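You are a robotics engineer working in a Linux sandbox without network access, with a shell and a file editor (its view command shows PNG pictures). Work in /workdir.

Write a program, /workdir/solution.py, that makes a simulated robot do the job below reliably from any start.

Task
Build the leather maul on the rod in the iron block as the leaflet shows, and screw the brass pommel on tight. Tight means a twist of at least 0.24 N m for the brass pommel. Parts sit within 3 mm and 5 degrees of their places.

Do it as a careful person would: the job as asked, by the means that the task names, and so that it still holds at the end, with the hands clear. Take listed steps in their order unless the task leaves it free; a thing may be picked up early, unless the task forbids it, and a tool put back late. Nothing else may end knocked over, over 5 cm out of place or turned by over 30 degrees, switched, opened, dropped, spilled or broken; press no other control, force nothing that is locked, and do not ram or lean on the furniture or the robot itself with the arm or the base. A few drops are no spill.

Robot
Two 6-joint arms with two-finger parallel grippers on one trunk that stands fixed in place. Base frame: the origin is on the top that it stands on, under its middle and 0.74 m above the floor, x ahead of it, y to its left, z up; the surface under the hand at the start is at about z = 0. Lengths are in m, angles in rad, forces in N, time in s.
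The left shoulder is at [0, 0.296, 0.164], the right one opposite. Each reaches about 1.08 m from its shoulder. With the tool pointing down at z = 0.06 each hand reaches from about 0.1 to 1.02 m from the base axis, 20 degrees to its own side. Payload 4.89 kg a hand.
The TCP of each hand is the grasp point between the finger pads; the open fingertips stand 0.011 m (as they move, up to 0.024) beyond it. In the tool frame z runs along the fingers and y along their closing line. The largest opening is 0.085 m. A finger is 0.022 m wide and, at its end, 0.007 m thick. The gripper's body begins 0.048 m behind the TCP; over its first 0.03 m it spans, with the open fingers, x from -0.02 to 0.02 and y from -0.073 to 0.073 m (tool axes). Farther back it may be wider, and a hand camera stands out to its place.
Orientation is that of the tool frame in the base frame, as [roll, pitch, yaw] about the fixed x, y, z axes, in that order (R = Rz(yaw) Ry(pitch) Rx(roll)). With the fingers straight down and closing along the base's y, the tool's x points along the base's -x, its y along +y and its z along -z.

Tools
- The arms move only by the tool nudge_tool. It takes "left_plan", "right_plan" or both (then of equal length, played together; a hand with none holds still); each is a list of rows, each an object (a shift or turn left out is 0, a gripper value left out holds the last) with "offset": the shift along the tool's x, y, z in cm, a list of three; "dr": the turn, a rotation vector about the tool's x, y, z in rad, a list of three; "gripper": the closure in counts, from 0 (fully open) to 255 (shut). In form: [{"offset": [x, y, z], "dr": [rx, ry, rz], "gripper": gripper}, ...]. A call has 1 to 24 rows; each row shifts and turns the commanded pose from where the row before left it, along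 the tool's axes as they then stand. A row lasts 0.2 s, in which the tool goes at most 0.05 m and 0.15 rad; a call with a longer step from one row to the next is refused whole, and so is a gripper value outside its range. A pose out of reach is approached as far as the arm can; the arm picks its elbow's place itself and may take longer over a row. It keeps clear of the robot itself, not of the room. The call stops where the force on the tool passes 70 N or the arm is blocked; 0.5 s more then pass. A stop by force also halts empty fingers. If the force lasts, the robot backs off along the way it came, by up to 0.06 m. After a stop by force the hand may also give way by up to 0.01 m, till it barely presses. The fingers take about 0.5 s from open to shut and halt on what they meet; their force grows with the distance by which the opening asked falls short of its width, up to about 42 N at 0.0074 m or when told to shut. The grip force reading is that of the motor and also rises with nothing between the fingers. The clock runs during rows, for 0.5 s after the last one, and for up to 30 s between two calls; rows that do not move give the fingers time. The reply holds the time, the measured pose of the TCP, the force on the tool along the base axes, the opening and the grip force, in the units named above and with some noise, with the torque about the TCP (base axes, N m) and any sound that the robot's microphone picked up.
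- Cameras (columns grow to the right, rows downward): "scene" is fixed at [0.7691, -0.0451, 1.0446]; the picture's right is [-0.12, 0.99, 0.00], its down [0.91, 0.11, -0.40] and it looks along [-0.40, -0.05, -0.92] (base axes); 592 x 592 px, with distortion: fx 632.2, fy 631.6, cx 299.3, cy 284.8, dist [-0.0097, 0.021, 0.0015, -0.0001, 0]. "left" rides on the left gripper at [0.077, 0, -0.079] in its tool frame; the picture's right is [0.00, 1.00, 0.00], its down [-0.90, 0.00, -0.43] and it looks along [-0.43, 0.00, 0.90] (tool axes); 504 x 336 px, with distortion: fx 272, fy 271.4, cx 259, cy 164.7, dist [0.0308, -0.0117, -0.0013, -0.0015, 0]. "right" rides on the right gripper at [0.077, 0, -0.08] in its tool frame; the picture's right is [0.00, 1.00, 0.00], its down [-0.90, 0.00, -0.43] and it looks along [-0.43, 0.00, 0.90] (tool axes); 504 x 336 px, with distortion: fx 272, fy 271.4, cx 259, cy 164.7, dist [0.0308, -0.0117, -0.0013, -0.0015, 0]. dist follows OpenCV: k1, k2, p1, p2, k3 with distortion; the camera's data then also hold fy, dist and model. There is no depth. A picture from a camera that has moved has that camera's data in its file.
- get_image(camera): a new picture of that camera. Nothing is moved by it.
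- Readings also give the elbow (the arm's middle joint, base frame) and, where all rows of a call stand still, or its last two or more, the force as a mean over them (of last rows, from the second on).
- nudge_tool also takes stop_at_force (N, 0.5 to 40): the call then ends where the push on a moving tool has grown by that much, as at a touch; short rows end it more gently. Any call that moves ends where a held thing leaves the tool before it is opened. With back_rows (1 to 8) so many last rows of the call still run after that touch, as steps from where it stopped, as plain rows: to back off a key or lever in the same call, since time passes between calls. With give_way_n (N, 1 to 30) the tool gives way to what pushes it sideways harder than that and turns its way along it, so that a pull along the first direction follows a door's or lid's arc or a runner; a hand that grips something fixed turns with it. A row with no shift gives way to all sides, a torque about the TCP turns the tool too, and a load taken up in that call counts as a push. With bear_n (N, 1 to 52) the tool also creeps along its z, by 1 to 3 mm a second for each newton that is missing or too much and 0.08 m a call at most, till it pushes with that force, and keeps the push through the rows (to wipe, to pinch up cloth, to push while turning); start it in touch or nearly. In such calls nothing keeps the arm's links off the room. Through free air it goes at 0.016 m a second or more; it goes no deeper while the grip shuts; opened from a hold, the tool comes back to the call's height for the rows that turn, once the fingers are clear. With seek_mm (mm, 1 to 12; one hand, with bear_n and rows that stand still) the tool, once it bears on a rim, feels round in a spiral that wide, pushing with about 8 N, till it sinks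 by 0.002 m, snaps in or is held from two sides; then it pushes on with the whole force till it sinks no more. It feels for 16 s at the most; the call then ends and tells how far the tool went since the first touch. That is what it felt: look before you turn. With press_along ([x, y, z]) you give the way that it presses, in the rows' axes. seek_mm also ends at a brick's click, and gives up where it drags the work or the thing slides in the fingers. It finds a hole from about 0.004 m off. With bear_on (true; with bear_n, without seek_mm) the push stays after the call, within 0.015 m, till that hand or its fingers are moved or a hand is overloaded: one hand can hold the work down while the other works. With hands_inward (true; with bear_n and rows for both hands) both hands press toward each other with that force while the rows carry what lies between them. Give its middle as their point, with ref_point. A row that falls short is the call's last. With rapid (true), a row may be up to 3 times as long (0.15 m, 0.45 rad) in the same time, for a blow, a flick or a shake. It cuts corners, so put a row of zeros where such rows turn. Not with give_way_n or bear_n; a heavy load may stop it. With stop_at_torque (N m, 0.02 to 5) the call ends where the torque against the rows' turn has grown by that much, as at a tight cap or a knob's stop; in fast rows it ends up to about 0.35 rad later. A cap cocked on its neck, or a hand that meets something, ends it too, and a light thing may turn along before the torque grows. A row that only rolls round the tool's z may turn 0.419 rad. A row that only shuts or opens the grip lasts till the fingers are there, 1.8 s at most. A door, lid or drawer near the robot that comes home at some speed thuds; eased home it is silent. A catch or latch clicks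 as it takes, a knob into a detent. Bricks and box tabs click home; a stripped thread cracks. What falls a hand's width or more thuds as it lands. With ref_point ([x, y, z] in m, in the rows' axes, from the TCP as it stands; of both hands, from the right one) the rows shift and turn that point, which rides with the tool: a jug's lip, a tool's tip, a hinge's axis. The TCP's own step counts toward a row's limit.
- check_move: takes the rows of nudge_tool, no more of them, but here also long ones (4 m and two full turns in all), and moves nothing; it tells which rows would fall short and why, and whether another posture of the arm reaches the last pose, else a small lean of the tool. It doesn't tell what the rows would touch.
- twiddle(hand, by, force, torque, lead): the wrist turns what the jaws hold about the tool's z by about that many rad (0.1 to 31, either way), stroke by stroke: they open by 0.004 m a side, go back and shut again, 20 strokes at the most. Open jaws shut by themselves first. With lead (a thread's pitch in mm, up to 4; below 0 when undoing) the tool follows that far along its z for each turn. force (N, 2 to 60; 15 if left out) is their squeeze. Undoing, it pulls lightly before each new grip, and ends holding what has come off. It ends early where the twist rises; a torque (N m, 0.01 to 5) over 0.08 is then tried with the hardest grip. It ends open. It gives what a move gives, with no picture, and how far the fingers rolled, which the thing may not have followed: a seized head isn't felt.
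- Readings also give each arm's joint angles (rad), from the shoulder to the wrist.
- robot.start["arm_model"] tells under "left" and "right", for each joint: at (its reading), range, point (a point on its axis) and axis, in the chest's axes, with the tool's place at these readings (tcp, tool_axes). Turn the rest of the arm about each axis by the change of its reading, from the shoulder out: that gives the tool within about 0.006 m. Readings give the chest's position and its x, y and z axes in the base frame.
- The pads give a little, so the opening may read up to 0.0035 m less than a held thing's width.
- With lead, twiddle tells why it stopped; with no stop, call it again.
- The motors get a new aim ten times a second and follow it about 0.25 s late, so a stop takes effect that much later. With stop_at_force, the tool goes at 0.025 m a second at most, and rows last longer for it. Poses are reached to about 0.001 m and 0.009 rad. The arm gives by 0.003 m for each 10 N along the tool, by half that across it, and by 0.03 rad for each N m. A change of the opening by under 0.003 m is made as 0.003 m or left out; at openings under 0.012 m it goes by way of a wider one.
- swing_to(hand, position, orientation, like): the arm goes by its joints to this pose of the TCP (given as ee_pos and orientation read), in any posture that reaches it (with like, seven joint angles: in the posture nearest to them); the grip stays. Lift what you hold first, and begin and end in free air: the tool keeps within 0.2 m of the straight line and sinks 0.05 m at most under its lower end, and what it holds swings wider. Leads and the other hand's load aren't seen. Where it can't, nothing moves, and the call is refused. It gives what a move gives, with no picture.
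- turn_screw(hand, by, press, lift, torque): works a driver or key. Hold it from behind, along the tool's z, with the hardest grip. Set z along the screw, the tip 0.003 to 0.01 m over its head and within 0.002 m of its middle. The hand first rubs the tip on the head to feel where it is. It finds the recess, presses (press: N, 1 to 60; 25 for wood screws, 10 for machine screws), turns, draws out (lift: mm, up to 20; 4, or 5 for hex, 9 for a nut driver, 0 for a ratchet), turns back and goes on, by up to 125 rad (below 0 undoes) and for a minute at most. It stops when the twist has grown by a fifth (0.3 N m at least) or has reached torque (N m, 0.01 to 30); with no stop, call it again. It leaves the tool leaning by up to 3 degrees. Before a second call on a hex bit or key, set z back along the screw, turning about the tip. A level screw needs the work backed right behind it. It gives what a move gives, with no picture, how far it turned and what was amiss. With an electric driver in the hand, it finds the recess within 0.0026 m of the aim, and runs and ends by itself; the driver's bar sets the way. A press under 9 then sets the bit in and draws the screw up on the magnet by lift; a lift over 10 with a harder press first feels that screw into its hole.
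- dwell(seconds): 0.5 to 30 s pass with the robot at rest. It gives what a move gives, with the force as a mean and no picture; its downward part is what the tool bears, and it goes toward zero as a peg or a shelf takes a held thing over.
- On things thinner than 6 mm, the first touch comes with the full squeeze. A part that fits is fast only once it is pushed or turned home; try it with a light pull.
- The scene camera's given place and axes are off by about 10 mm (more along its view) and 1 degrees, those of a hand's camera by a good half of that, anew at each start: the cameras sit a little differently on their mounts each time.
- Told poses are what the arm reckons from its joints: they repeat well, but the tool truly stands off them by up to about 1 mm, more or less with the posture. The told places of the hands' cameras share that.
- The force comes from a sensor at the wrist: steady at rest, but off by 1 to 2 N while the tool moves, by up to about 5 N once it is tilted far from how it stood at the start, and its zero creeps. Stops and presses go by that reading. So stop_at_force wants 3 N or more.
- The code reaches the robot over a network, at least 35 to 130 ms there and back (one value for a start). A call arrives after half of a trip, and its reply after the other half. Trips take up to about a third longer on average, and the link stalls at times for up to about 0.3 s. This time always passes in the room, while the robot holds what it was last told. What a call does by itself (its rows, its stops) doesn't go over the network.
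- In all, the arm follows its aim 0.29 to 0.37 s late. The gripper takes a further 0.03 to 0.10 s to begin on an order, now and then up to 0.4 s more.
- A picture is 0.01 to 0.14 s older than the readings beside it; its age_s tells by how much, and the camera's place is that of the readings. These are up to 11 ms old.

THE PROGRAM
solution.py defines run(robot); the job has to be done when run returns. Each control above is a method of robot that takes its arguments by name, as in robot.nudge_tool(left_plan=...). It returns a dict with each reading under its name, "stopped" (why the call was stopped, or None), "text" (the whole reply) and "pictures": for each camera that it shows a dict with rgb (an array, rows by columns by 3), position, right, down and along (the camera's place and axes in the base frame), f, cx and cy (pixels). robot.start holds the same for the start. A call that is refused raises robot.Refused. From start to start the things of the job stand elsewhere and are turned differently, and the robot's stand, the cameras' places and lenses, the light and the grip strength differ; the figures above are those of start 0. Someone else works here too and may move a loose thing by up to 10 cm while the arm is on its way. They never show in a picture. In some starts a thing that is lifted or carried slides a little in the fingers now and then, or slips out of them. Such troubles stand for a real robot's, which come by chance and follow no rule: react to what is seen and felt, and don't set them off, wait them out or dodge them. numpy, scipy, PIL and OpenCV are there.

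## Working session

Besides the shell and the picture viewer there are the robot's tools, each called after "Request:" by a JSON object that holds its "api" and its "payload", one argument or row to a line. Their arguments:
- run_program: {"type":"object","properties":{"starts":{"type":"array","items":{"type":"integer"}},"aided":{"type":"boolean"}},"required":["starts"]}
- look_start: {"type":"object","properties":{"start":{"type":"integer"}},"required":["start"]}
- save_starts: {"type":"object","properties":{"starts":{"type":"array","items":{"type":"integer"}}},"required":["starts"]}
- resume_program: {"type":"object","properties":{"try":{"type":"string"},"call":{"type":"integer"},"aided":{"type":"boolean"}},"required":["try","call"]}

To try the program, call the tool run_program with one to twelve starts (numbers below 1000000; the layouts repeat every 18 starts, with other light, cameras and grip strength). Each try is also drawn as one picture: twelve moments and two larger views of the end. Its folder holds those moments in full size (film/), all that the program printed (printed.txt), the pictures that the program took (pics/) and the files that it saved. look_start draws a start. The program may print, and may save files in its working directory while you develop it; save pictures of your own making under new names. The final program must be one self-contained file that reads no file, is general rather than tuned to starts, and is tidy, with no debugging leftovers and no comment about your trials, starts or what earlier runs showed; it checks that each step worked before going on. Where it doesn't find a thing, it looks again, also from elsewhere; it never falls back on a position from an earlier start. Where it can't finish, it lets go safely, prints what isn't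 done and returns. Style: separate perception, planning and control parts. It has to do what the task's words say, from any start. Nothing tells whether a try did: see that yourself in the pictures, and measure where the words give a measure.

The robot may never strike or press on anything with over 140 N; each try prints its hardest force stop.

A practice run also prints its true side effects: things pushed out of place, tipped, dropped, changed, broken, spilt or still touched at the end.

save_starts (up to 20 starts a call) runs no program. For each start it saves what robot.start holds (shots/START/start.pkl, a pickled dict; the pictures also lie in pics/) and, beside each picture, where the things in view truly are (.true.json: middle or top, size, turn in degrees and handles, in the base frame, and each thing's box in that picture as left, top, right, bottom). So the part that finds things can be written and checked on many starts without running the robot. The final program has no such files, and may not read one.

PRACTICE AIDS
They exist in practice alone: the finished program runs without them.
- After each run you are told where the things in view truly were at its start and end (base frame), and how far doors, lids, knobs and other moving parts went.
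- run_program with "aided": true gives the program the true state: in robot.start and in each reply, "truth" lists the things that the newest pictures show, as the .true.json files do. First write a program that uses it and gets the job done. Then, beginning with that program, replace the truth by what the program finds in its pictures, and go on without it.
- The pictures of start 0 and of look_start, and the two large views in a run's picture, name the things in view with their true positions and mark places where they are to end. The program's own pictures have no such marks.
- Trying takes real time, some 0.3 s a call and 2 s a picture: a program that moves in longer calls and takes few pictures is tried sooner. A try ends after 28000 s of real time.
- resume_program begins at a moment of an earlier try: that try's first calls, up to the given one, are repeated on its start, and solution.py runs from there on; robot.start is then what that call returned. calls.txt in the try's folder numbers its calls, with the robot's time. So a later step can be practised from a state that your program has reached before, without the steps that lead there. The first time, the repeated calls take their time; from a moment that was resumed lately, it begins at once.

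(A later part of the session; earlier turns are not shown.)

Request:
{"api": "run_program", "payload": {
  "starts": [3],
  "aided": true
}}

```text
start 3: the program ran to its end; ended at 52 s after 42 calls; force stops 0; side effects: none; picture: runs/002_start3/film.png
truly, at the start (base frame, m): maul head middle [0.506, -0.375, 0.044], turned -29.0 degrees; brass collar middle [0.396, -0.081, 0.016], turned -24.0 degrees; brown leather grip middle [0.356, -0.017, 0.025], turned -48.0 degrees; black leather grip middle [0.673, -0.218, 0.025], turned -100.0 degrees; green leather grip middle [0.463, 0.009, 0.025], turned -65.0 degrees; brass pommel middle [0.584, -0.218, 0.022], turned 92.0 degrees; maul leaflet middle [0.226, -0.284, 0.133], turned 128.0 degrees; maul rod middle [0.474, -0.179, 0.125], turned 128.0 degrees; iron block middle [0.474, -0.179, 0.023], turned 128.0 degrees; maul board middle [0.482, -0.173, 0.005], turned 128.0 degrees
truly, at the end (base frame, m): maul head middle [0.506, -0.375, 0.044], turned -29.0 degrees; brass collar middle [0.396, -0.081, 0.016], turned -24.0 degrees; brown leather grip middle [0.356, -0.017, 0.025], turned -48.0 degrees; black leather grip middle [0.673, -0.218, 0.025], turned -100.0 degrees; green leather grip middle [0.463, 0.009, 0.025], turned -65.0 degrees; brass pommel middle [0.584, -0.218, 0.022], turned 92.0 degrees; maul rod middle [0.474, -0.179, 0.125], turned 128.0 degrees; iron block middle [0.474, -0.179, 0.023], turned 128.0 degrees; maul board middle [0.482, -0.173, 0.005], turned 128.0 degrees
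6, 0.25, 0.009], 'yaw': 128.0, 'tilt': 0, 'foot_top_z': [0.0, 0.009]}]}
move right [ 0.474 -0.179  0.38 ] err [0.  0.7 0.3] [-0.0004  0.003  -0.0006] F [-0.6, -0.1, -0.2] t 3.9 []
taken
['stopped', 'text', 'taken', 'truth', 'pictures']
move right [ 0.474 -0.179  0.265] err [-0.5 -0.7 -0.4] [-0.0004  0.001  -0.0006] F [0.2, 0.0, 0.2] t 5.3 []
move right [ 0.514 -0.179  0.265] err [ 0.5 -0.1 -0.1] [ 0.0036 -0.002   0.0004] F [-0.2, -0.2, -0.3] t 6.4 []
move right [ 0.5135 -0.1791  0.33  ] err [ 0.3  0.6 -0.1] [-0.0006 -0.      0.0016] F [0.4, 0.0, -1.0] t 7.6 []
move right [ 0.584 -0.218  0.33 ] err [-0.5 -0.3  0.1] [-0.0016 -0.      0.0004] F [-0.3, 0.0, -0.1] t 9.0 []
move right [ 0.634 -0.218  0.2  ] err [-0.3 -0.3 -0.2] [-0.0006 -0.002   0.0004] F [-0.4, -0.3, 0.1] t 10.5 []
move right [ 0.6343 -0.2183  0.33  ] err [0.3 0.  0.9] [ 0.0004 -0.004   0.0006] F [-0.2, -0.1, -0.4] t 12.2 []
move right [ 0.673 -0.218  0.33 ] err [ 0.   0.2 -0.1] [ 0.0006  0.002  -0.0056] F [-0.2, -0.2, 0.1] t 13.1 []
move right [ 0.673 -0.218  0.105] err [0.6 0.4 0.1] [-0.0006  0.005   0.0016] F [-0.1, -0.3, 0.1] t 15.2 []
move right [ 0.6724 -0.2176  0.33  ] err [ 0.7 -0.1  0. ] [0.0004 0.     0.0036] F [0.1, -0.4, -0.6] t 17.2 []
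move right [ 0.506 -0.375  0.33 ] err [-0.5 -0.6  0.5] [ 0.0016 -0.002  -0.0056] F [0.0, 0.1, 0.2] t 19.1 []
move right [ 0.506 -0.375  0.124] err [-0.5  0.1 -0.9] [-0.0004  0.005   0.0036] F [-0.4, 0.2, 0.1] t 21.1 []
move right [ 0.5065 -0.3749  0.33  ] err [ 1.5 -0.1  0.1] [ 0.0016 -0.005  -0.0046] F [-0.3, -0.1, -0.4] t 23.1 []
move right [0.463 0.009 0.33 ] err [-1.3  0.1 -1.2] [ 0.0004 -0.002   0.0036] F [0.1, -0.6, 0.1] t 25.9 []
move right [0.463 0.009 0.105] err [0.6 0.4 0.1] [-0.0016 -0.      0.0036] F [0.0, -0.2, 0.4] t 27.8 []
move right [0.4624 0.0094 0.36  ] err [-0.4 -0.7 -0.3] [-0.0016  0.004  -0.0036] F [-0.3, -0.3, -0.2] t 30.0 []
move right [ 0.6  -0.1   0.36] err [-0.3  0.6  0. ] [-0.0036 -0.002  -0.0036] F [-0.6, 0.4, -0.3] t 31.8 []
move left [0.6  0.1  0.38] err [ 0.4372  0.3    -0.2426] [-0.0036  0.     -0.0009] F [0.0, -0.7, 0.8] t 35.7 []
move right [ 0.6  -0.1   0.36] err [-0.7 -0.4  0.2] [0.0016 0.     0.0032] F [-0.2, 0.1, -0.1] t 39.4 []
grip 165 0.0296 0.1 t 40.9
move right [ 0.6  -0.1   0.36] err [ 0.4 -0.7  0.5] [0.0036 0.     0.0036] F [0.0, -0.3, 0.2] t 44.5 []
grip 0 0.0853 0.0 t 46.0
grip 50 0.0684 0.0 t 47.5
grip 100 0.0525 0.0 t 48.7
grip 150 0.0351 0.2 t 49.8
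grip 200 0.0185 0.0 t 51.0
grip 255 0.0 19.1 t 52.1
```

```bash
cd /workdir; ls -R runs/002_start3 | head -80; head -c 6000 runs/002_start3/printed.txt | cut -c1-1200; head -5 runs/002_start3/calls.txt
```

```text
runs/002_start3:
calls.txt
film
film.png
log.pkl
pics
printed.txt
solution.py

runs/002_start3/film:
00_0s.png
01_5s.png
02_5s.png
03_11s.png
04_17s.png
05_23s.png
06_36s.png
07_36s.png
08_41s.png
09_46s.png
10_52s.png
11_52s.png

runs/002_start3/pics:
000_left.json
000_left.png
000_right.json
000_right.png
000_scene.json
000_scene.png
003_right.json
003_right.png
006_right.json
006_right.png
007_scene.json
007_scene.png
009_right.json
009_right.png
014_right.json
014_right.png
018_right.json
018_right.png
023_right.json
023_right.png
028_right.json
028_right.png
034_left.json
034_left.png
035_scene.json
035_scene.png
037_left.json
037_left.png
039_left.json
039_left.png
041_right.json
041_right.png
043_left.json
043_left.png
/workdir/runs/002_start3 3.13.15 (main, Aug  5 2026, 12:25:43) [GCC 15.3.0] ['Refused', 'start']
[{'name': 'maul head', 'centre': [0.506, -0.375, 0.044], 'size': [0.056, 0.055, 0.07], 'yaw': -29.0, 'tilt': 0, 'foot_top_z': [0.009, 0.079]}, {'name': 'brass collar', 'centre': [0.396, -0.081, 0.016], 'size': [0.042, 0.042, 0.014], 'yaw': -24.0, 'tilt': 0, 'foot_top_z': [0.009, 0.023]}, {'name': 'brown leather grip', 'centre': [0.356, -0.017, 0.025], 'size': [0.032, 0.03, 0.032], 'yaw': -48.0, 'tilt': 0, 'foot_top_z': [0.009, 0.041]}, {'name': 'black leather grip', 'centre': [0.673, -0.218, 0.025], 'size': [0.032, 0.03, 0.032], 'yaw': -100.0, 'tilt': 0, 'foot_top_z': [0.009, 0.041]}, {'name': 'green leather grip', 'centre': [0.463, 0.009, 0.025], 'size': [0.032, 0.03, 0.032], 'yaw': -65.0, 'tilt': 0, 'foot_top_z': [0.009, 0.041]}, {'name': 'brass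 pommel', 'centre': [0.584, -0.218, 0.022], 'size': [0.034, 0.034, 0.025], 'yaw': 92.0, 'tilt': 0, 'foot_top_z': [0.009, 0.034]}, {'name': 'maul leaflet', 'centre': [0.226, -0.284, 0.133], 'size': [0.42, 0.193, 0.265], 'yaw': 128.0, 'tilt': 0, 'foot_top_z': [0.0, 0.265]}, {'name': 'maul rod', 'centre': [0.474, -0.179, 0.125], 'size': [0.05, 0.05, 0.213], 'yaw': 128.0, 'tilt': 0, 'foot_top_z': [0.019, 0.232]}, {'name': 'iron block', 'centre
move left [0.5  0.25 0.38] err [ 0.5 -0.1  0.3] [ 0.0036 -0.     -0.0006] F [0.0, -0.5, -0.1] t 2.2 []
t: 2.2
left_ee_pos: [0.4995, 0.2499, 0.3797]
left_orientation: [-3.138, 0.0, -3.141]
left_wrist_force: [0.0, -0.5, -0.1]
left_torque: [0.07, -0.02, 0.0]
left_opening: 0.0853
left_grasp_force: 0.2
left_joint angles: [0.079, -0.093, 0.0, 1.574, 1.484, 1.567, 0.079]
left_elbow: [0.0211, 0.4162, 0.5869]
right_ee_pos: [0.2943, -0.2534, 0.3756]
right_orientation: [3.14, 0.0, 3.141]
right_wrist_force: [0.0, 0.0, 0.0]
right_torque: [0.01, 0.0, 0.0]
right_opening: 0.0853
right_grasp_force: 0.0
right_joint angles: [0.131, -0.562, 0.0, 1.89, 1.328, 1.569, 0.133]
right_elbow: [-0.1651, -0.443, 0.5239]
left joints allow a turn about the tool's z of: [3.142, -2.967]
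chest position: [0.0, -0.0001, 0.1641]
chest axes: [[1.0, 0.0001, 0.0], [-0.0001, 1.0, 0.0], [0.0, 0.0, 1.0]]
{'stopped': None, 't': 2.2, 'left_ee_pos': [0.4995, 0.2499, 0.3797], 'left_orientation': [-3.138, 0.0, -3.141], 'left_wrist_force': [0.0, -0.5, -0.1], 'left_torque': [0.07, -0.02, 0.0], 'left_opening': 0.0853, 'left_grasp_force': 0.2, 'left_joint angles': [0.079, -0.093, 0.0, 1.574, 1.484, 1.567, 0.079], 'left_elbow': [0.0211, 0.4162, 0.5869], 'right_ee_pos': [0.2943, -0.2534, 0.3756], 'right_orientation': [3.14, 0.0, 3.141], 'right_wrist_force': [0.0, 0.0, 0.0], 'right_torque': [0.01, 0.0, 0.0], 'right_opening': 0.0853, 'right_grasp_force': 0.0, 'right_joint angles': [0.131, -0.562, 0.0, 1.89, 1.328, 1.569, 0.133], 'right_elbow': [-0.1651, -0.443, 0.5239], "left joints allow a turn about the tool's z of": [3.142, -2.967], 'chest position': [0.0, -0.0001, 0.1641], 'chest axes': [[1.0, 0.0001, 0.0], [-0.0001, 1.0, 0.0], [0.0, 0.0, 1.0]], 'truth': [{'name': 'maul head', 'centre': [0.506, -0.375, 0.044], 'size': [0.056, 0.055, 0.07], 'yaw': -29.0, 'tilt': 0, 'foot_top_z': [0.009, 0.079]}, {'name': 'brass collar', 'centre': [0.396, -0.081, 0.016], 'size': [0.042, 0.042, 0.014], 'yaw': -24.0, 'tilt': 0, 'foot_top_z': [0.009, 0.023]}, {'name': 'brown leather grip', 'centre': [0.356, -0.0
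move right [ 0.474 -0.179  0.38 ] err [0.  0.7 0.3] [-0.0004  0.003  -0.0006] F [-0.6, -0.1, -0.2] t 3.9 []
taken
['stopped', 'text', 'taken', 'truth', 'pictures']
move right [ 0.474 -0.179  0.265] err [-0.5 -0.7 -0.4] [-0.0004  0.001  -0.0006] F [0.2, 0.0, 0.2] t 5.3 []
move right [ 0.514 -0.179  0.265] err [ 0.5 -0.1 -0.1] [ 0.0036 -0.002   0.0004] F [-0.2, -0.2, -0.3] t 6.4 []
move right [ 0.5135 -0.1791  0.33  ] err [ 0.3  0.6 -0.1] [-0.0006 -0.      0.0016] F [0.4, 0.0, -1.0] t 7.6 []
move right [ 0.584 -0.218  0.33 ] err [-0.5 -0.3  0.1] [-0.0016 -0.      0.0004] F [-0.3, 0.0, -0.1] t 9.0 []
move right [ 0.634 -0.218  0.2  ] err [-0.3 -0.3 -0.2] [-0.0006 -0.002   0.0004] F [-0.4, -0.3, 0.1] t 10.5 []
move right [ 0.6343 -0.2183  0.33  ] err [0.3 0.  0.9] [ 0.0004 -0.004   0.0006] F [-0.2, -0.1, -0.4] t 12.2 []
move right [ 0.673 -0.218  0.33 ] err [ 0.   0.2 -0.1] [ 0.0006  0.002  -0.0056] F [-0.2, -0.2, 0.1] t 13.1 []
move right [ 0.673 -0.218  0.105] err [0.6 0.4 0.1] [-0.0006  0.005   0.0016] F [-0.1, -0.3, 0.1] t 15.2 []
move right [ 0.6724 -0.2176  0.33  ] err [ 0.7 -0.1  0. ] [0.0004 0.     0.0036] F [0.1, -0.4, -0.6] t 17.2 []
move right [ 0.506 -0.375  0.33 ] err [-0.5 -0.6  0.5] [ 0.0016 -0.002  -0.0056] F [0.0, 0.1, 0.2] t 19.1 []
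1 2.2 s nudge_tool
2 3.9 s nudge_tool
3 4.0 s get_image
4 5.3 s nudge_tool
5 5.4 s get_image
```

```bash
cd /workdir; cat > dev/mont.py <<'EOF'
import sys,cv2,numpy as np
# mont.py out cols scale files...
out,cols,sc=sys.argv[1],int(sys.argv[2]),float(sys.argv[3])
ims=[]
for f in sys.argv[4:]:
    i=cv2.resize(cv2.imread(f),None,fx=sc,fy=sc,interpolation=cv2.INTER_CUBIC if sc>1 else cv2.INTER_AREA)
    cv2.putText(i,f.split('/')[-1],(4,14),0,0.45,(255,0,255),1); ims.append(i)
h=max(i.shape[0] for i in ims);w=max(i.shape[1] for i in ims)
rows=-(-len(ims)//cols)
M=np.zeros((rows*h,cols*w,3),np.uint8)
for k,i in enumerate(ims): M[k//cols*h:k//cols*h+i.shape[0],k%cols*w:k%cols*w+i.shape[1]]=i
cv2.imwrite(out,M)
EOF
P=runs/002_start3/pics; python3 dev/mont.py tmp/a.png 2 1.8 $P/{006,009,014,018,023,028}_right.png;  python3 dev/mont.py tmp/b.png 2 1.8 $P/{034_left,037_left,039_left,043_left,041_right}.png; cat $P/006_right.json $P/009_right.json
```

```text
{"position": [0.3976, -0.1801, 0.3446], "right": [0.0005, 1.0, 0.0032], "down": [0.9033, -0.0018, 0.4291], "along": [0.4291, 0.0026, -0.9033], "f": 272.0, "cx": 259.0, "cy": 164.7, "fy": 271.4, "dist": [0.0308, -0.0117, -0.0013, -0.0015, 0], "model": "radial", "age_s": 0.056}{"position": [0.4366, -0.1793, 0.3441], "right": [0.001, 1.0, -0.001], "down": [0.902, -0.0005, 0.4317], "along": [0.4317, -0.0014, -0.9021], "f": 272.0, "cx": 259.0, "cy": 164.7, "fy": 271.4, "dist": [0.0308, -0.0117, -0.0013, -0.0015, 0], "model": "radial", "age_s": 0.045}
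```

View /workdir/tmp/a.png

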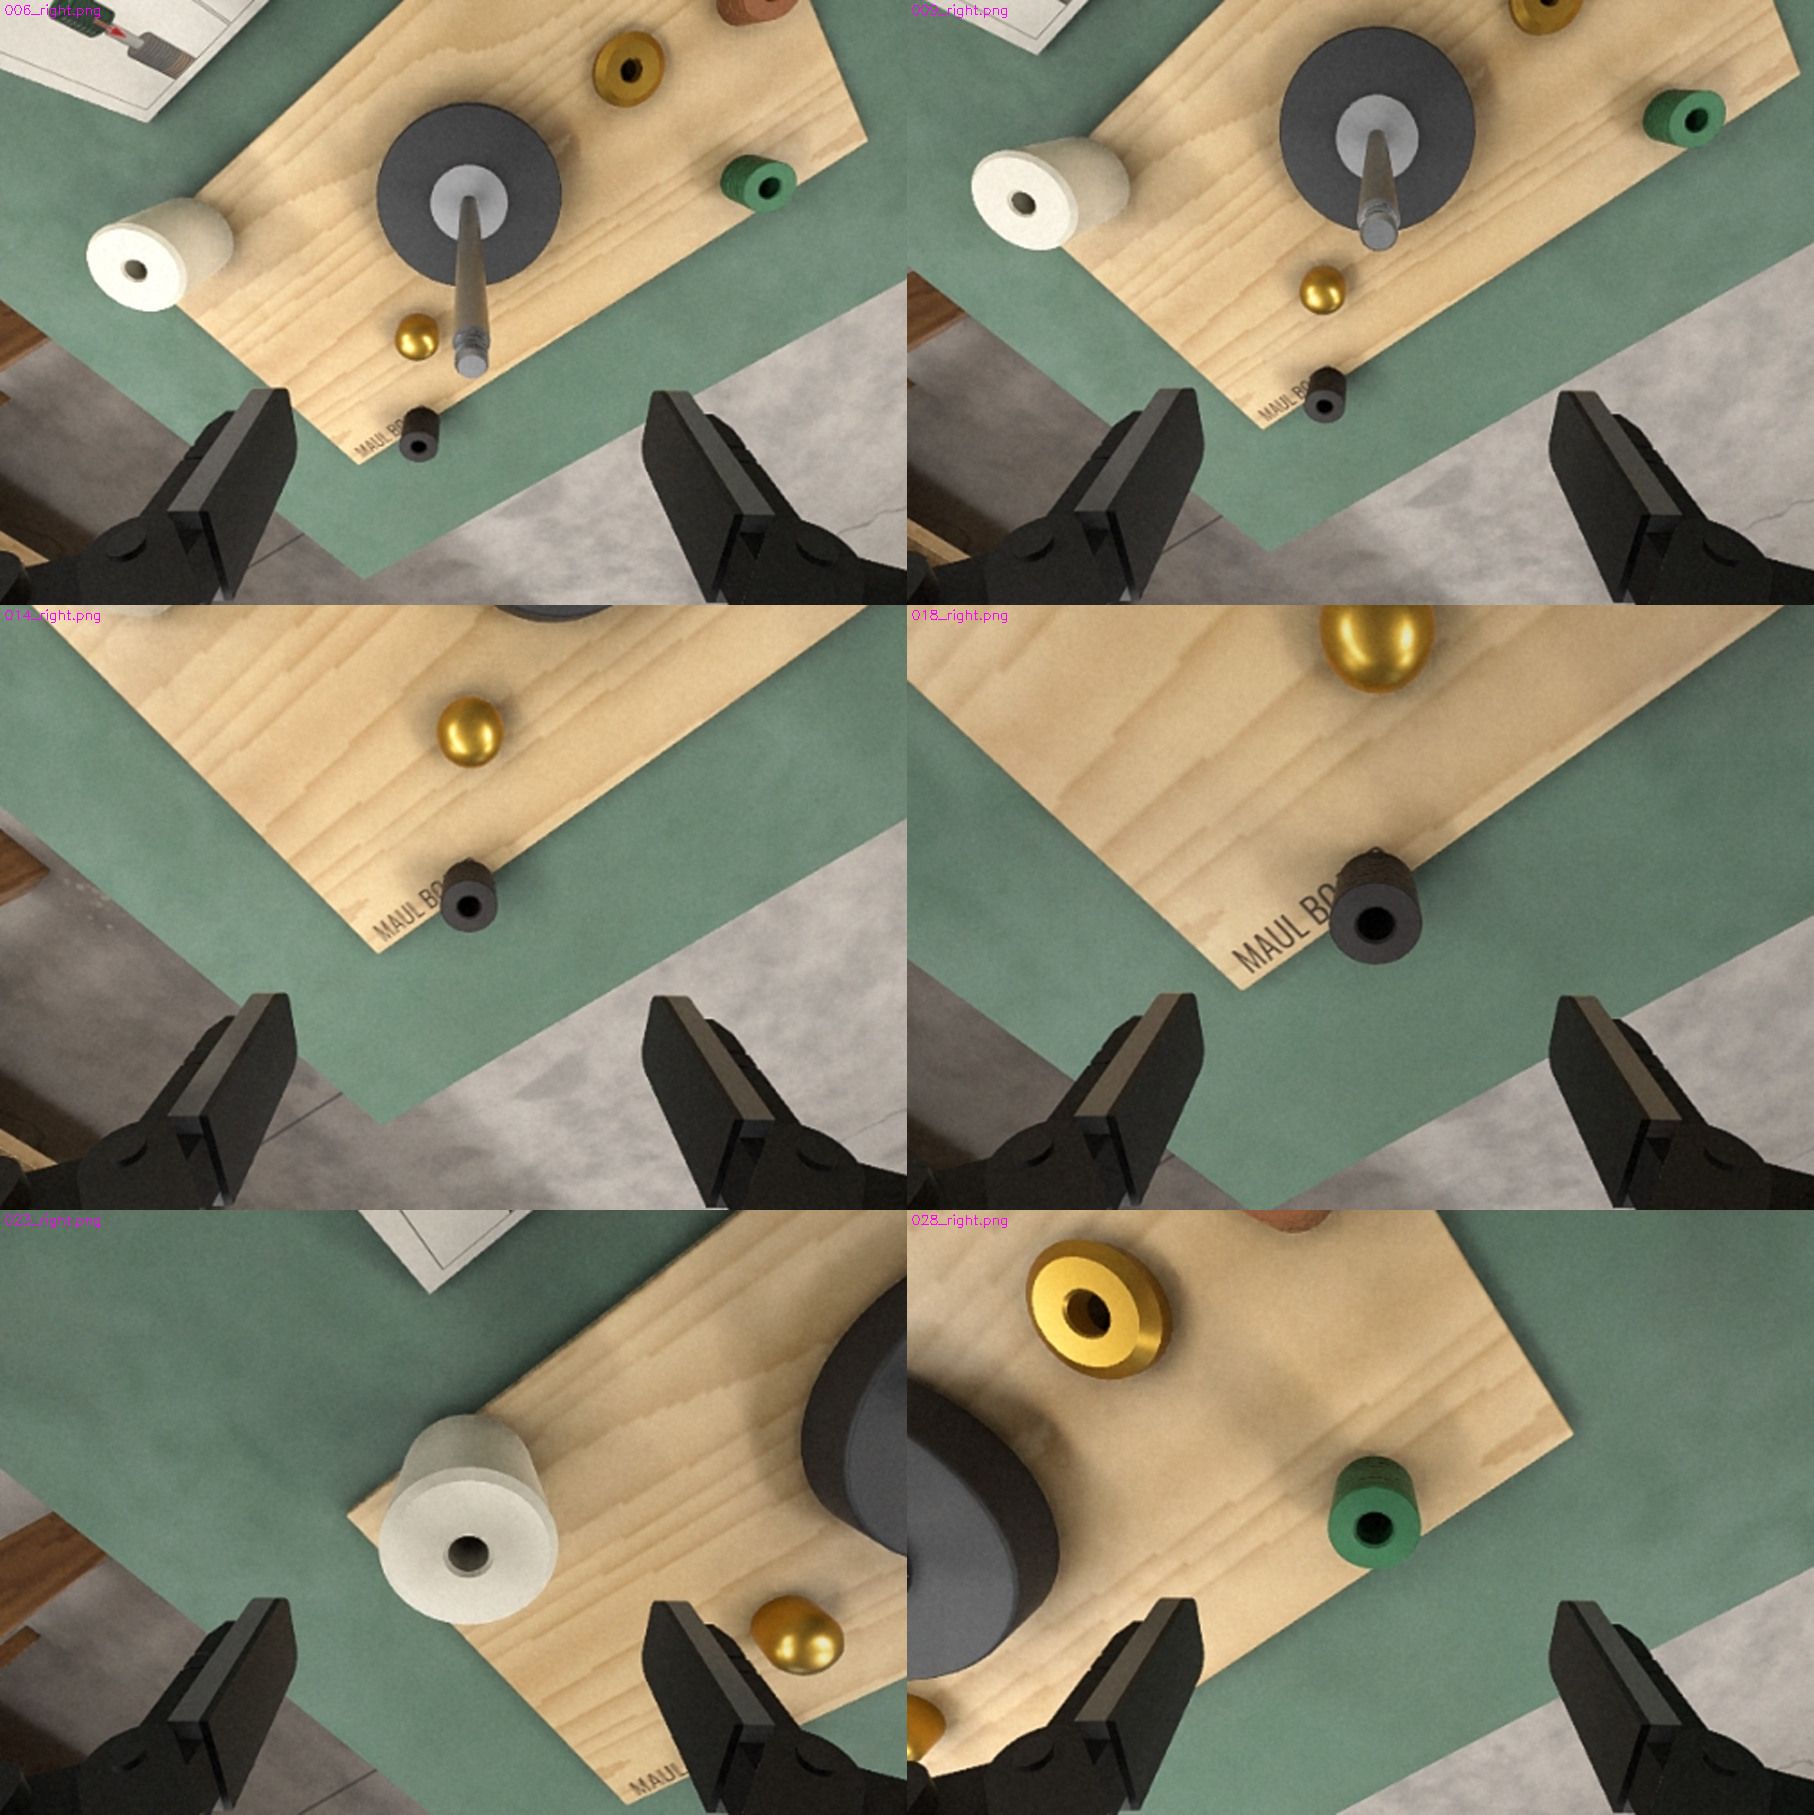

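View /workdir/tmp/b.png

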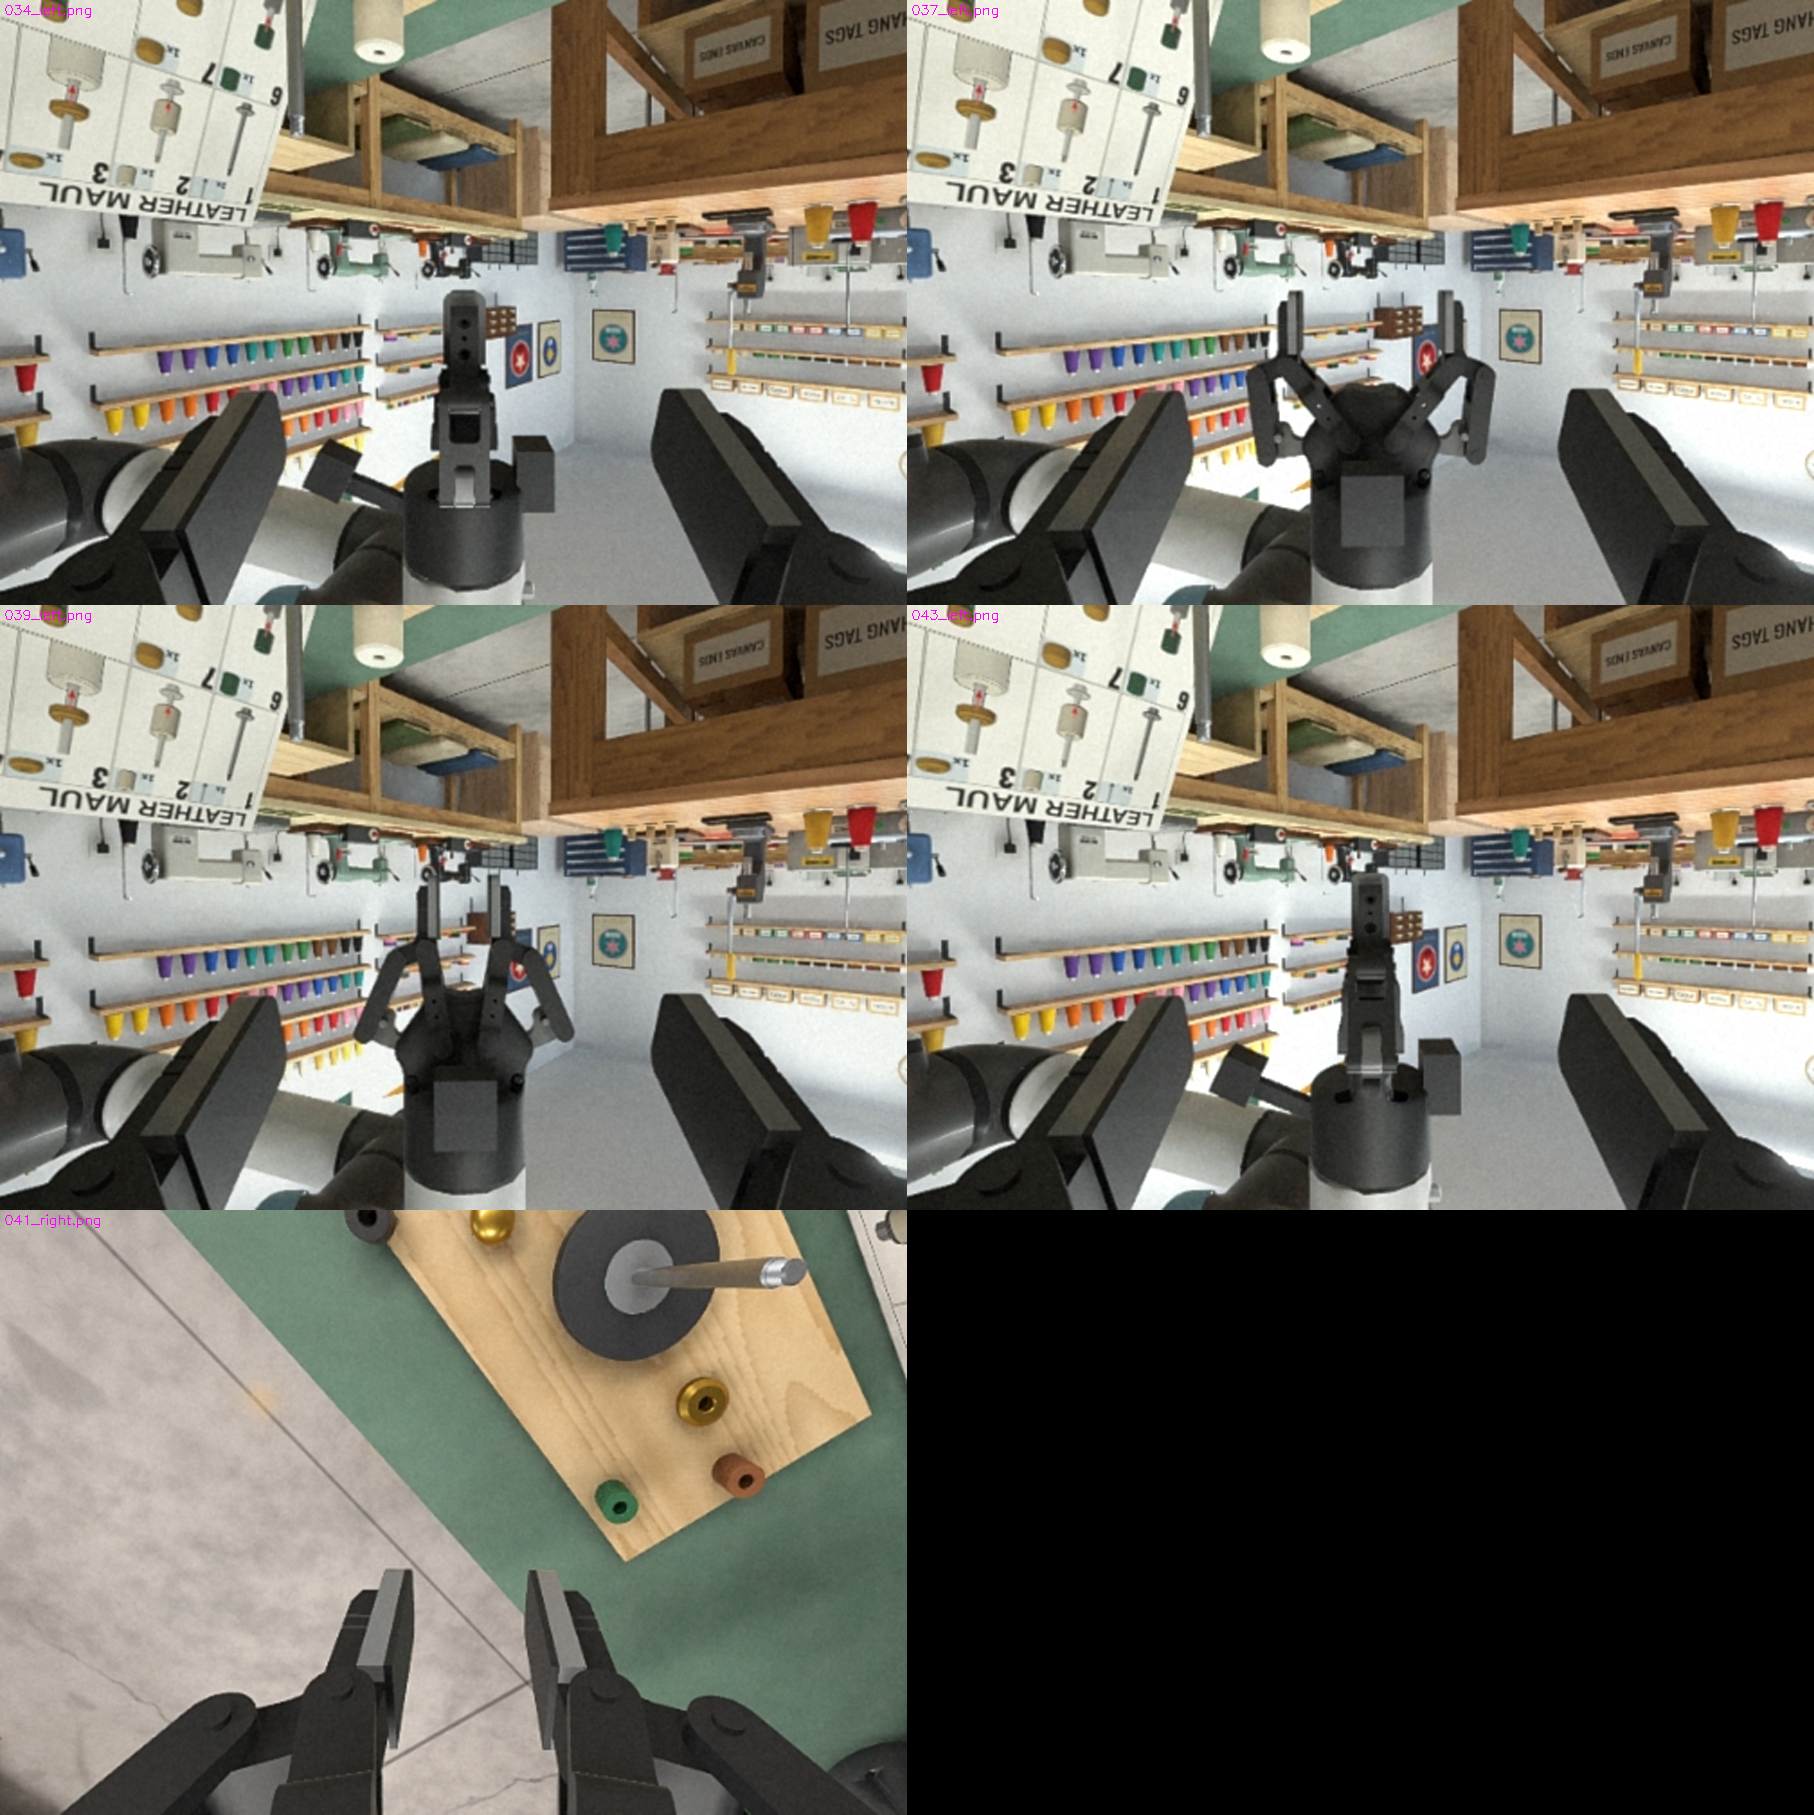

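```bash
cd /workdir; cat > dev/cam0.py <<'EOF'
import numpy as np,cv2,pickle
np.set_printoptions(precision=4, suppress=True, linewidth=160)
def ray(p,uv):
    K=np.array([[p['f'],0,p['cx']],[0,p['fy'],p['cy']],[0,0,1]])
    n=cv2.undistortPoints(np.array([[uv]],float),K,np.array(p['dist']))[0,0]
    return np.array(p['right'])*n[0]+np.array(p['down'])*n[1]+np.array(p['along'])
def hit(p,uv,ax,val):
    d=ray(p,uv);o=np.array(p['position']);return o+d*(val-o[ax])/d[ax]
EOF
python3 - <<'EOF'
import sys;sys.path.insert(0,'dev')
from cam0 import *
L=pickle.load(open('runs/002_start3/log.pkl','rb'))
for i,(c,r,p) in enumerate(L): print(i,c,p['position'],r['right_ee_pos'])
c,r,p=L[7]; tcp=np.array(r['right_ee_pos'])
for n,uv,dy in [('box near tip out',(553,452),.018),('box tip in',(515,437),-.018),('box tip out far',(549,437),-.018),('box rear',(555,512),.018),('cam1',(328,440),-.013),('cam2',(362,455),-.013),('cam3',(303,485),0.013),('cam4',(340,505),.013),('body l',(405,500),0),('body r',(523,500),0),('tip',(464,291),.045),('body top',(464,459),-0.0375)]:
    print(n,hit(p,(uv[0]/1.8,uv[1]/1.8),1,tcp[1]+dy)-tcp)
c,r,p=L[9]; tcp=np.array(r['right_ee_pos'])
for n,uv,dy in [('box l',(1341,476),.055),('box r',(1403,476),.055),('box rear',(1403,546),.055),('palm',(1372,383),0),('knuckle l',(1246,375),0.01),('knuckle r',(1495,375),.01),('tip',(1297,291),0),('pad rear',(1297,352),0.011)]:
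    print(n,hit(p,((uv[0]-907)/1.8,uv[1]/1.8),1,tcp[1]+dy)-tcp)
c,r,p=L[10]; tcp=np.array(r['right_ee_pos'])
for n,uv,dy in [('tip',(435,875),0),('pad rear',(435,937),0.011),('knuckle',(354,1030),0.01),('k2',(392,955),.01)]:
    print(n,hit(p,((uv[0])/1.8,(uv[1]-605)/1.8),1,tcp[1]+dy)-tcp)
im=cv2.cvtColor(L[2][2]['rgb'],cv2.COLOR_RGB2BGR); 
a=cv2.resize(cv2.cvtColor(L[0][2]['rgb'],cv2.COLOR_RGB2BGR)[130:230,210:310],None,fx=8,fy=8,interpolation=cv2.INTER_CUBIC)
b=cv2.resize(im[60:160,210:310],None,fx=8,fy=8,interpolation=cv2.INTER_CUBIC)
cv2.imwrite('tmp/a.png',np.hstack([a,b]))
EOF
```

```text
0 right [ 0.3976 -0.1801  0.3446] [0.4745, -0.1797, 0.2654]
1 scene [ 1.1923 -0.3796  0.6344] [0.4745, -0.1797, 0.2654]
2 right [ 0.4366 -0.1793  0.3441] [0.5135, -0.1791, 0.2651]
3 right [ 0.557  -0.2187  0.2791] [0.6343, -0.2183, 0.2002]
4 right [ 0.5961 -0.2174  0.1847] [0.6724, -0.2176, 0.1049]
5 right [ 0.4299 -0.3748  0.2042] [0.5065, -0.3749, 0.1249]
6 right [0.3854 0.0091 0.1842] [0.4624, 0.0094, 0.1049]
7 left [0.6004 0.2041 0.3416] [0.6003, -0.0995, 0.3599]
8 scene [ 1.1923 -0.3796  0.6344] [0.6003, -0.0995, 0.3599]
9 left [0.6003 0.2045 0.342 ] [0.6004, -0.0993, 0.3598]
10 left [0.6003 0.2045 0.3419] [0.6004, -0.0992, 0.3598]
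11 right [ 0.6004 -0.1762  0.4389] [0.6004, -0.0992, 0.3598]
12 left [0.6003 0.2045 0.3419] [0.5996, -0.1007, 0.3595]
box near tip out [0.052  0.018  0.0795]
box tip in [ 0.0334 -0.018   0.0818]
box tip out far [ 0.0559 -0.018   0.0818]
box rear [0.0532 0.018  0.1149]
cam1 [-0.0882 -0.013   0.0817]
cam2 [-0.0663 -0.013   0.0916]
cam3 [-0.0958  0.013   0.1002]
cam4 [-0.0739  0.013   0.1124]
body l [-0.037   0.      0.1154]
body r [0.0366 0.     0.1157]
tip [-0.0001  0.045  -0.0156]
body top [-0.0003 -0.0375  0.1033]
box l [-0.0155  0.055   0.0796]
box r [0.0161 0.055  0.0797]
box rear [0.0161 0.055  0.1157]
palm [0.0004 0.     0.0429]
knuckle l [-0.0751  0.01    0.0358]
knuckle r [0.0745 0.01   0.0362]
tip [-0.0459  0.     -0.0146]
pad rear [-0.0444  0.011   0.0219]
tip [-0.0181  0.     -0.0277]
pad rear [-0.0175  0.011   0.0098]
knuckle [-0.0663  0.01    0.0659]
k2 [-0.0434  0.01    0.0207]
```

View /workdir/tmp/a.png

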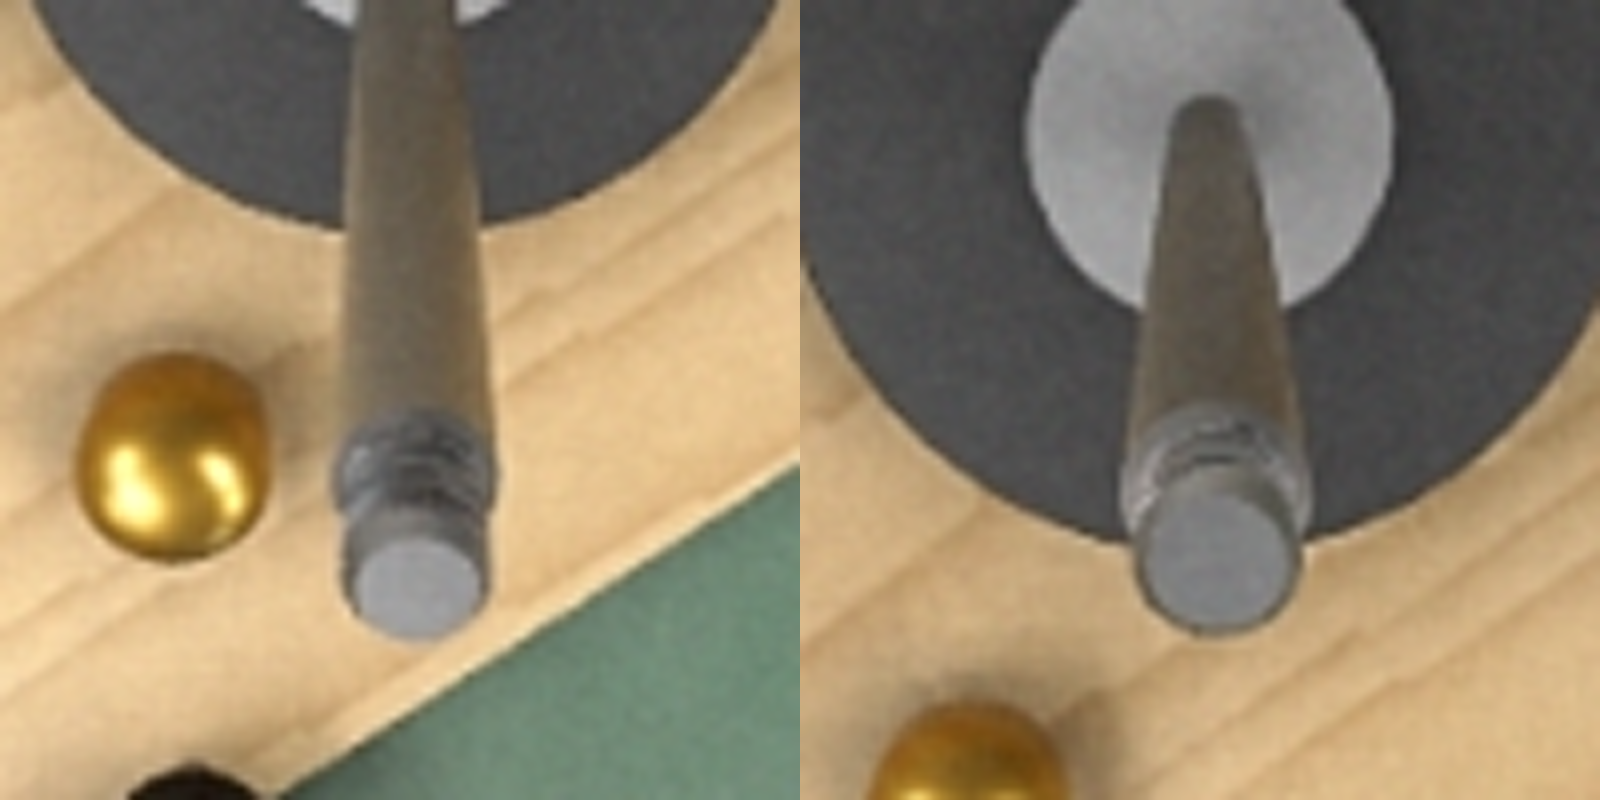

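```bash
cd /workdir; cat >> dev/cam0.py <<'EOF'
def proj(p,X):
    X=np.asarray(X,float)-np.array(p['position'])
    x=X@np.array(p['right']);y=X@np.array(p['down']);z=X@np.array(p['along'])
    z=np.maximum(z,1e-3);x=x/z;y=y/z;r2=x*x+y*y;k1,k2,p1,p2,k3=p['dist'];g=1+k1*r2+k2*r2*r2
    u=x*g+2*p1*x*y+p2*(r2+2*x*x);v=y*g+p1*(r2+2*y*y)+2*p2*x*y
    u=np.where(r2>2,1e4,u)
    return np.stack([p['f']*u+p['cx'],p['fy']*v+p['cy']],-1)
def truth(i):
    import json
    T={}
    for c in ['scene','left','right']:
        for t in json.load(open(f'shots/{i}/pics/000_{c}.true.json'))['things']: T[t['name']]=t
    return T
EOF
python3 - <<'EOF'
import sys;sys.path.insert(0,'dev')
from cam0 import *
ims=[]
for i in [12,14,3,4,15,16]:
    s=pickle.load(open(f'shots/{i}/start.pkl','rb'));p=s['pictures']['scene']
    xs=np.arange(-0.3,1.0,0.002);ys=np.arange(-0.9,0.4,0.002)
    X,Y=np.meshgrid(xs,ys,indexing='ij')
    uv=proj(p,np.stack([X,Y,0*X],-1)).astype(np.float32)
    im=cv2.remap(cv2.cvtColor(p['rgb'],cv2.COLOR_RGB2BGR),uv[...,0],uv[...,1],cv2.INTER_LINEAR)
    for v in np.arange(-0.2,1.0,0.2):
        r=int((v+0.3)/0.002);cv2.line(im,(0,r),(649,r),(255,255,0),1);cv2.putText(im,'%.1f'%v,(0,r),0,.4,(0,255,255))
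    for v in np.arange(-0.8,0.4,0.2):
        r=int((v+0.9)/0.002);cv2.line(im,(r,0),(r,649),(255,255,0),1);cv2.putText(im,'%.1f'%v,(r,12),0,.4,(0,255,255))
    T=truth(i)
    if 'maul leaflet' in T:
        t=T['maul leaflet'];a=np.radians(t['yaw']);u=np.array([np.cos(a),np.sin(a)]);v=np.array([-u[1],u[0]])
        c=[np.array(t['centre'][:2])+u*.21*k+v*.0965*l for k,l in[(1,1),(1,-1),(-1,-1),(-1,1)]]
        cv2.polylines(im,[np.array([[(q[1]+.9)/.002,(q[0]+.3)/.002] for q in c],np.int32)],True,(0,0,255))
    ims.append(im[:650,:650])
cv2.imwrite('tmp/a.png',np.vstack([np.hstack(ims[:3]),np.hstack(ims[3:])]))
# leaflet corners
s=pickle.load(open(f'shots/0/start.pkl','rb'));p=s['pictures']['scene'];t=truth(0)['maul leaflet']
a=np.radians(t['yaw']);u=np.array([np.cos(a),np.sin(a),0]);v=np.array([-u[1],u[0],0])
for uv,z in [((30,204),.265),((269,72),.265),((317,218),0),((125,343),0)]:
    q=hit(p,uv,2,z)-t['centre'];print(q@u,q@v)
for i in range(18):
    T=truth(i);r=T['maul rod'];a=np.radians(r['yaw']);u=np.array([np.cos(a),np.sin(a),0]);v=np.array([-u[1],u[0],0])
    print(i,[(n[:10],np.round([(np.array(T[n]['centre'])-r['centre'])@u,(np.array(T[n]['centre'])-r['centre'])@v],3).tolist(),T[n]['yaw']-r['yaw']) for n in ['maul leaflet','maul board'] if n in T])
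EOF
```

```text
-0.23444778235724345 0.0636658966691127
0.17963283448718756 0.04588169799300048
0.1732457952043426 -0.09409096924250229
-0.24415209522435583 -0.0819678383251402
0 [('maul leafl', [0.151, 0.252], -3.0), ('maul board', [0.0, -0.011], 0.0)]
1 [('maul leafl', [0.111, 0.264], -8.0)]
2 [('maul leafl', [0.085, 0.267], 1.0), ('maul board', [0.0, -0.011], 0.0)]
3 [('maul leafl', [0.07, 0.26], 0.0), ('maul board', [-0.0, -0.01], 0.0)]
4 [('maul leafl', [0.169, 0.252], -11.0)]
5 [('maul leafl', [0.162, 0.228], -1.0), ('maul board', [-0.0, -0.01], 0.0)]
6 [('maul leafl', [0.103, 0.242], -4.0), ('maul board', [0.001, -0.01], 0.0)]
7 [('maul leafl', [0.081, 0.262], -3.0), ('maul board', [-0.001, -0.01], 0.0)]
8 [('maul leafl', [0.09, 0.243], -9.0), ('maul board', [-0.0, -0.011], 0.0)]
9 [('maul leafl', [0.092, 0.258], -8.0), ('maul board', [-0.001, -0.011], 0.0)]
10 [('maul leafl', [0.051, 0.254], -6.0), ('maul board', [-0.0, -0.009], 0.0)]
11 [('maul leafl', [0.128, 0.279], -5.0), ('maul board', [0.001, -0.011], 0.0)]
12 [('maul board', [0.0, -0.011], 0.0)]
13 [('maul leafl', [0.037, 0.272], -4.0), ('maul board', [-0.001, -0.01], 0.0)]
14 []
15 [('maul leafl', [0.082, 0.24], 3.0), ('maul board', [0.001, -0.01], 0.0)]
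16 [('maul leafl', [0.068, 0.308], -3.0), ('maul board', [-0.001, -0.01], 0.0)]
17 [('maul leafl', [0.149, 0.267], 1.0), ('maul board', [-0.0, -0.009], 0.0)]
```

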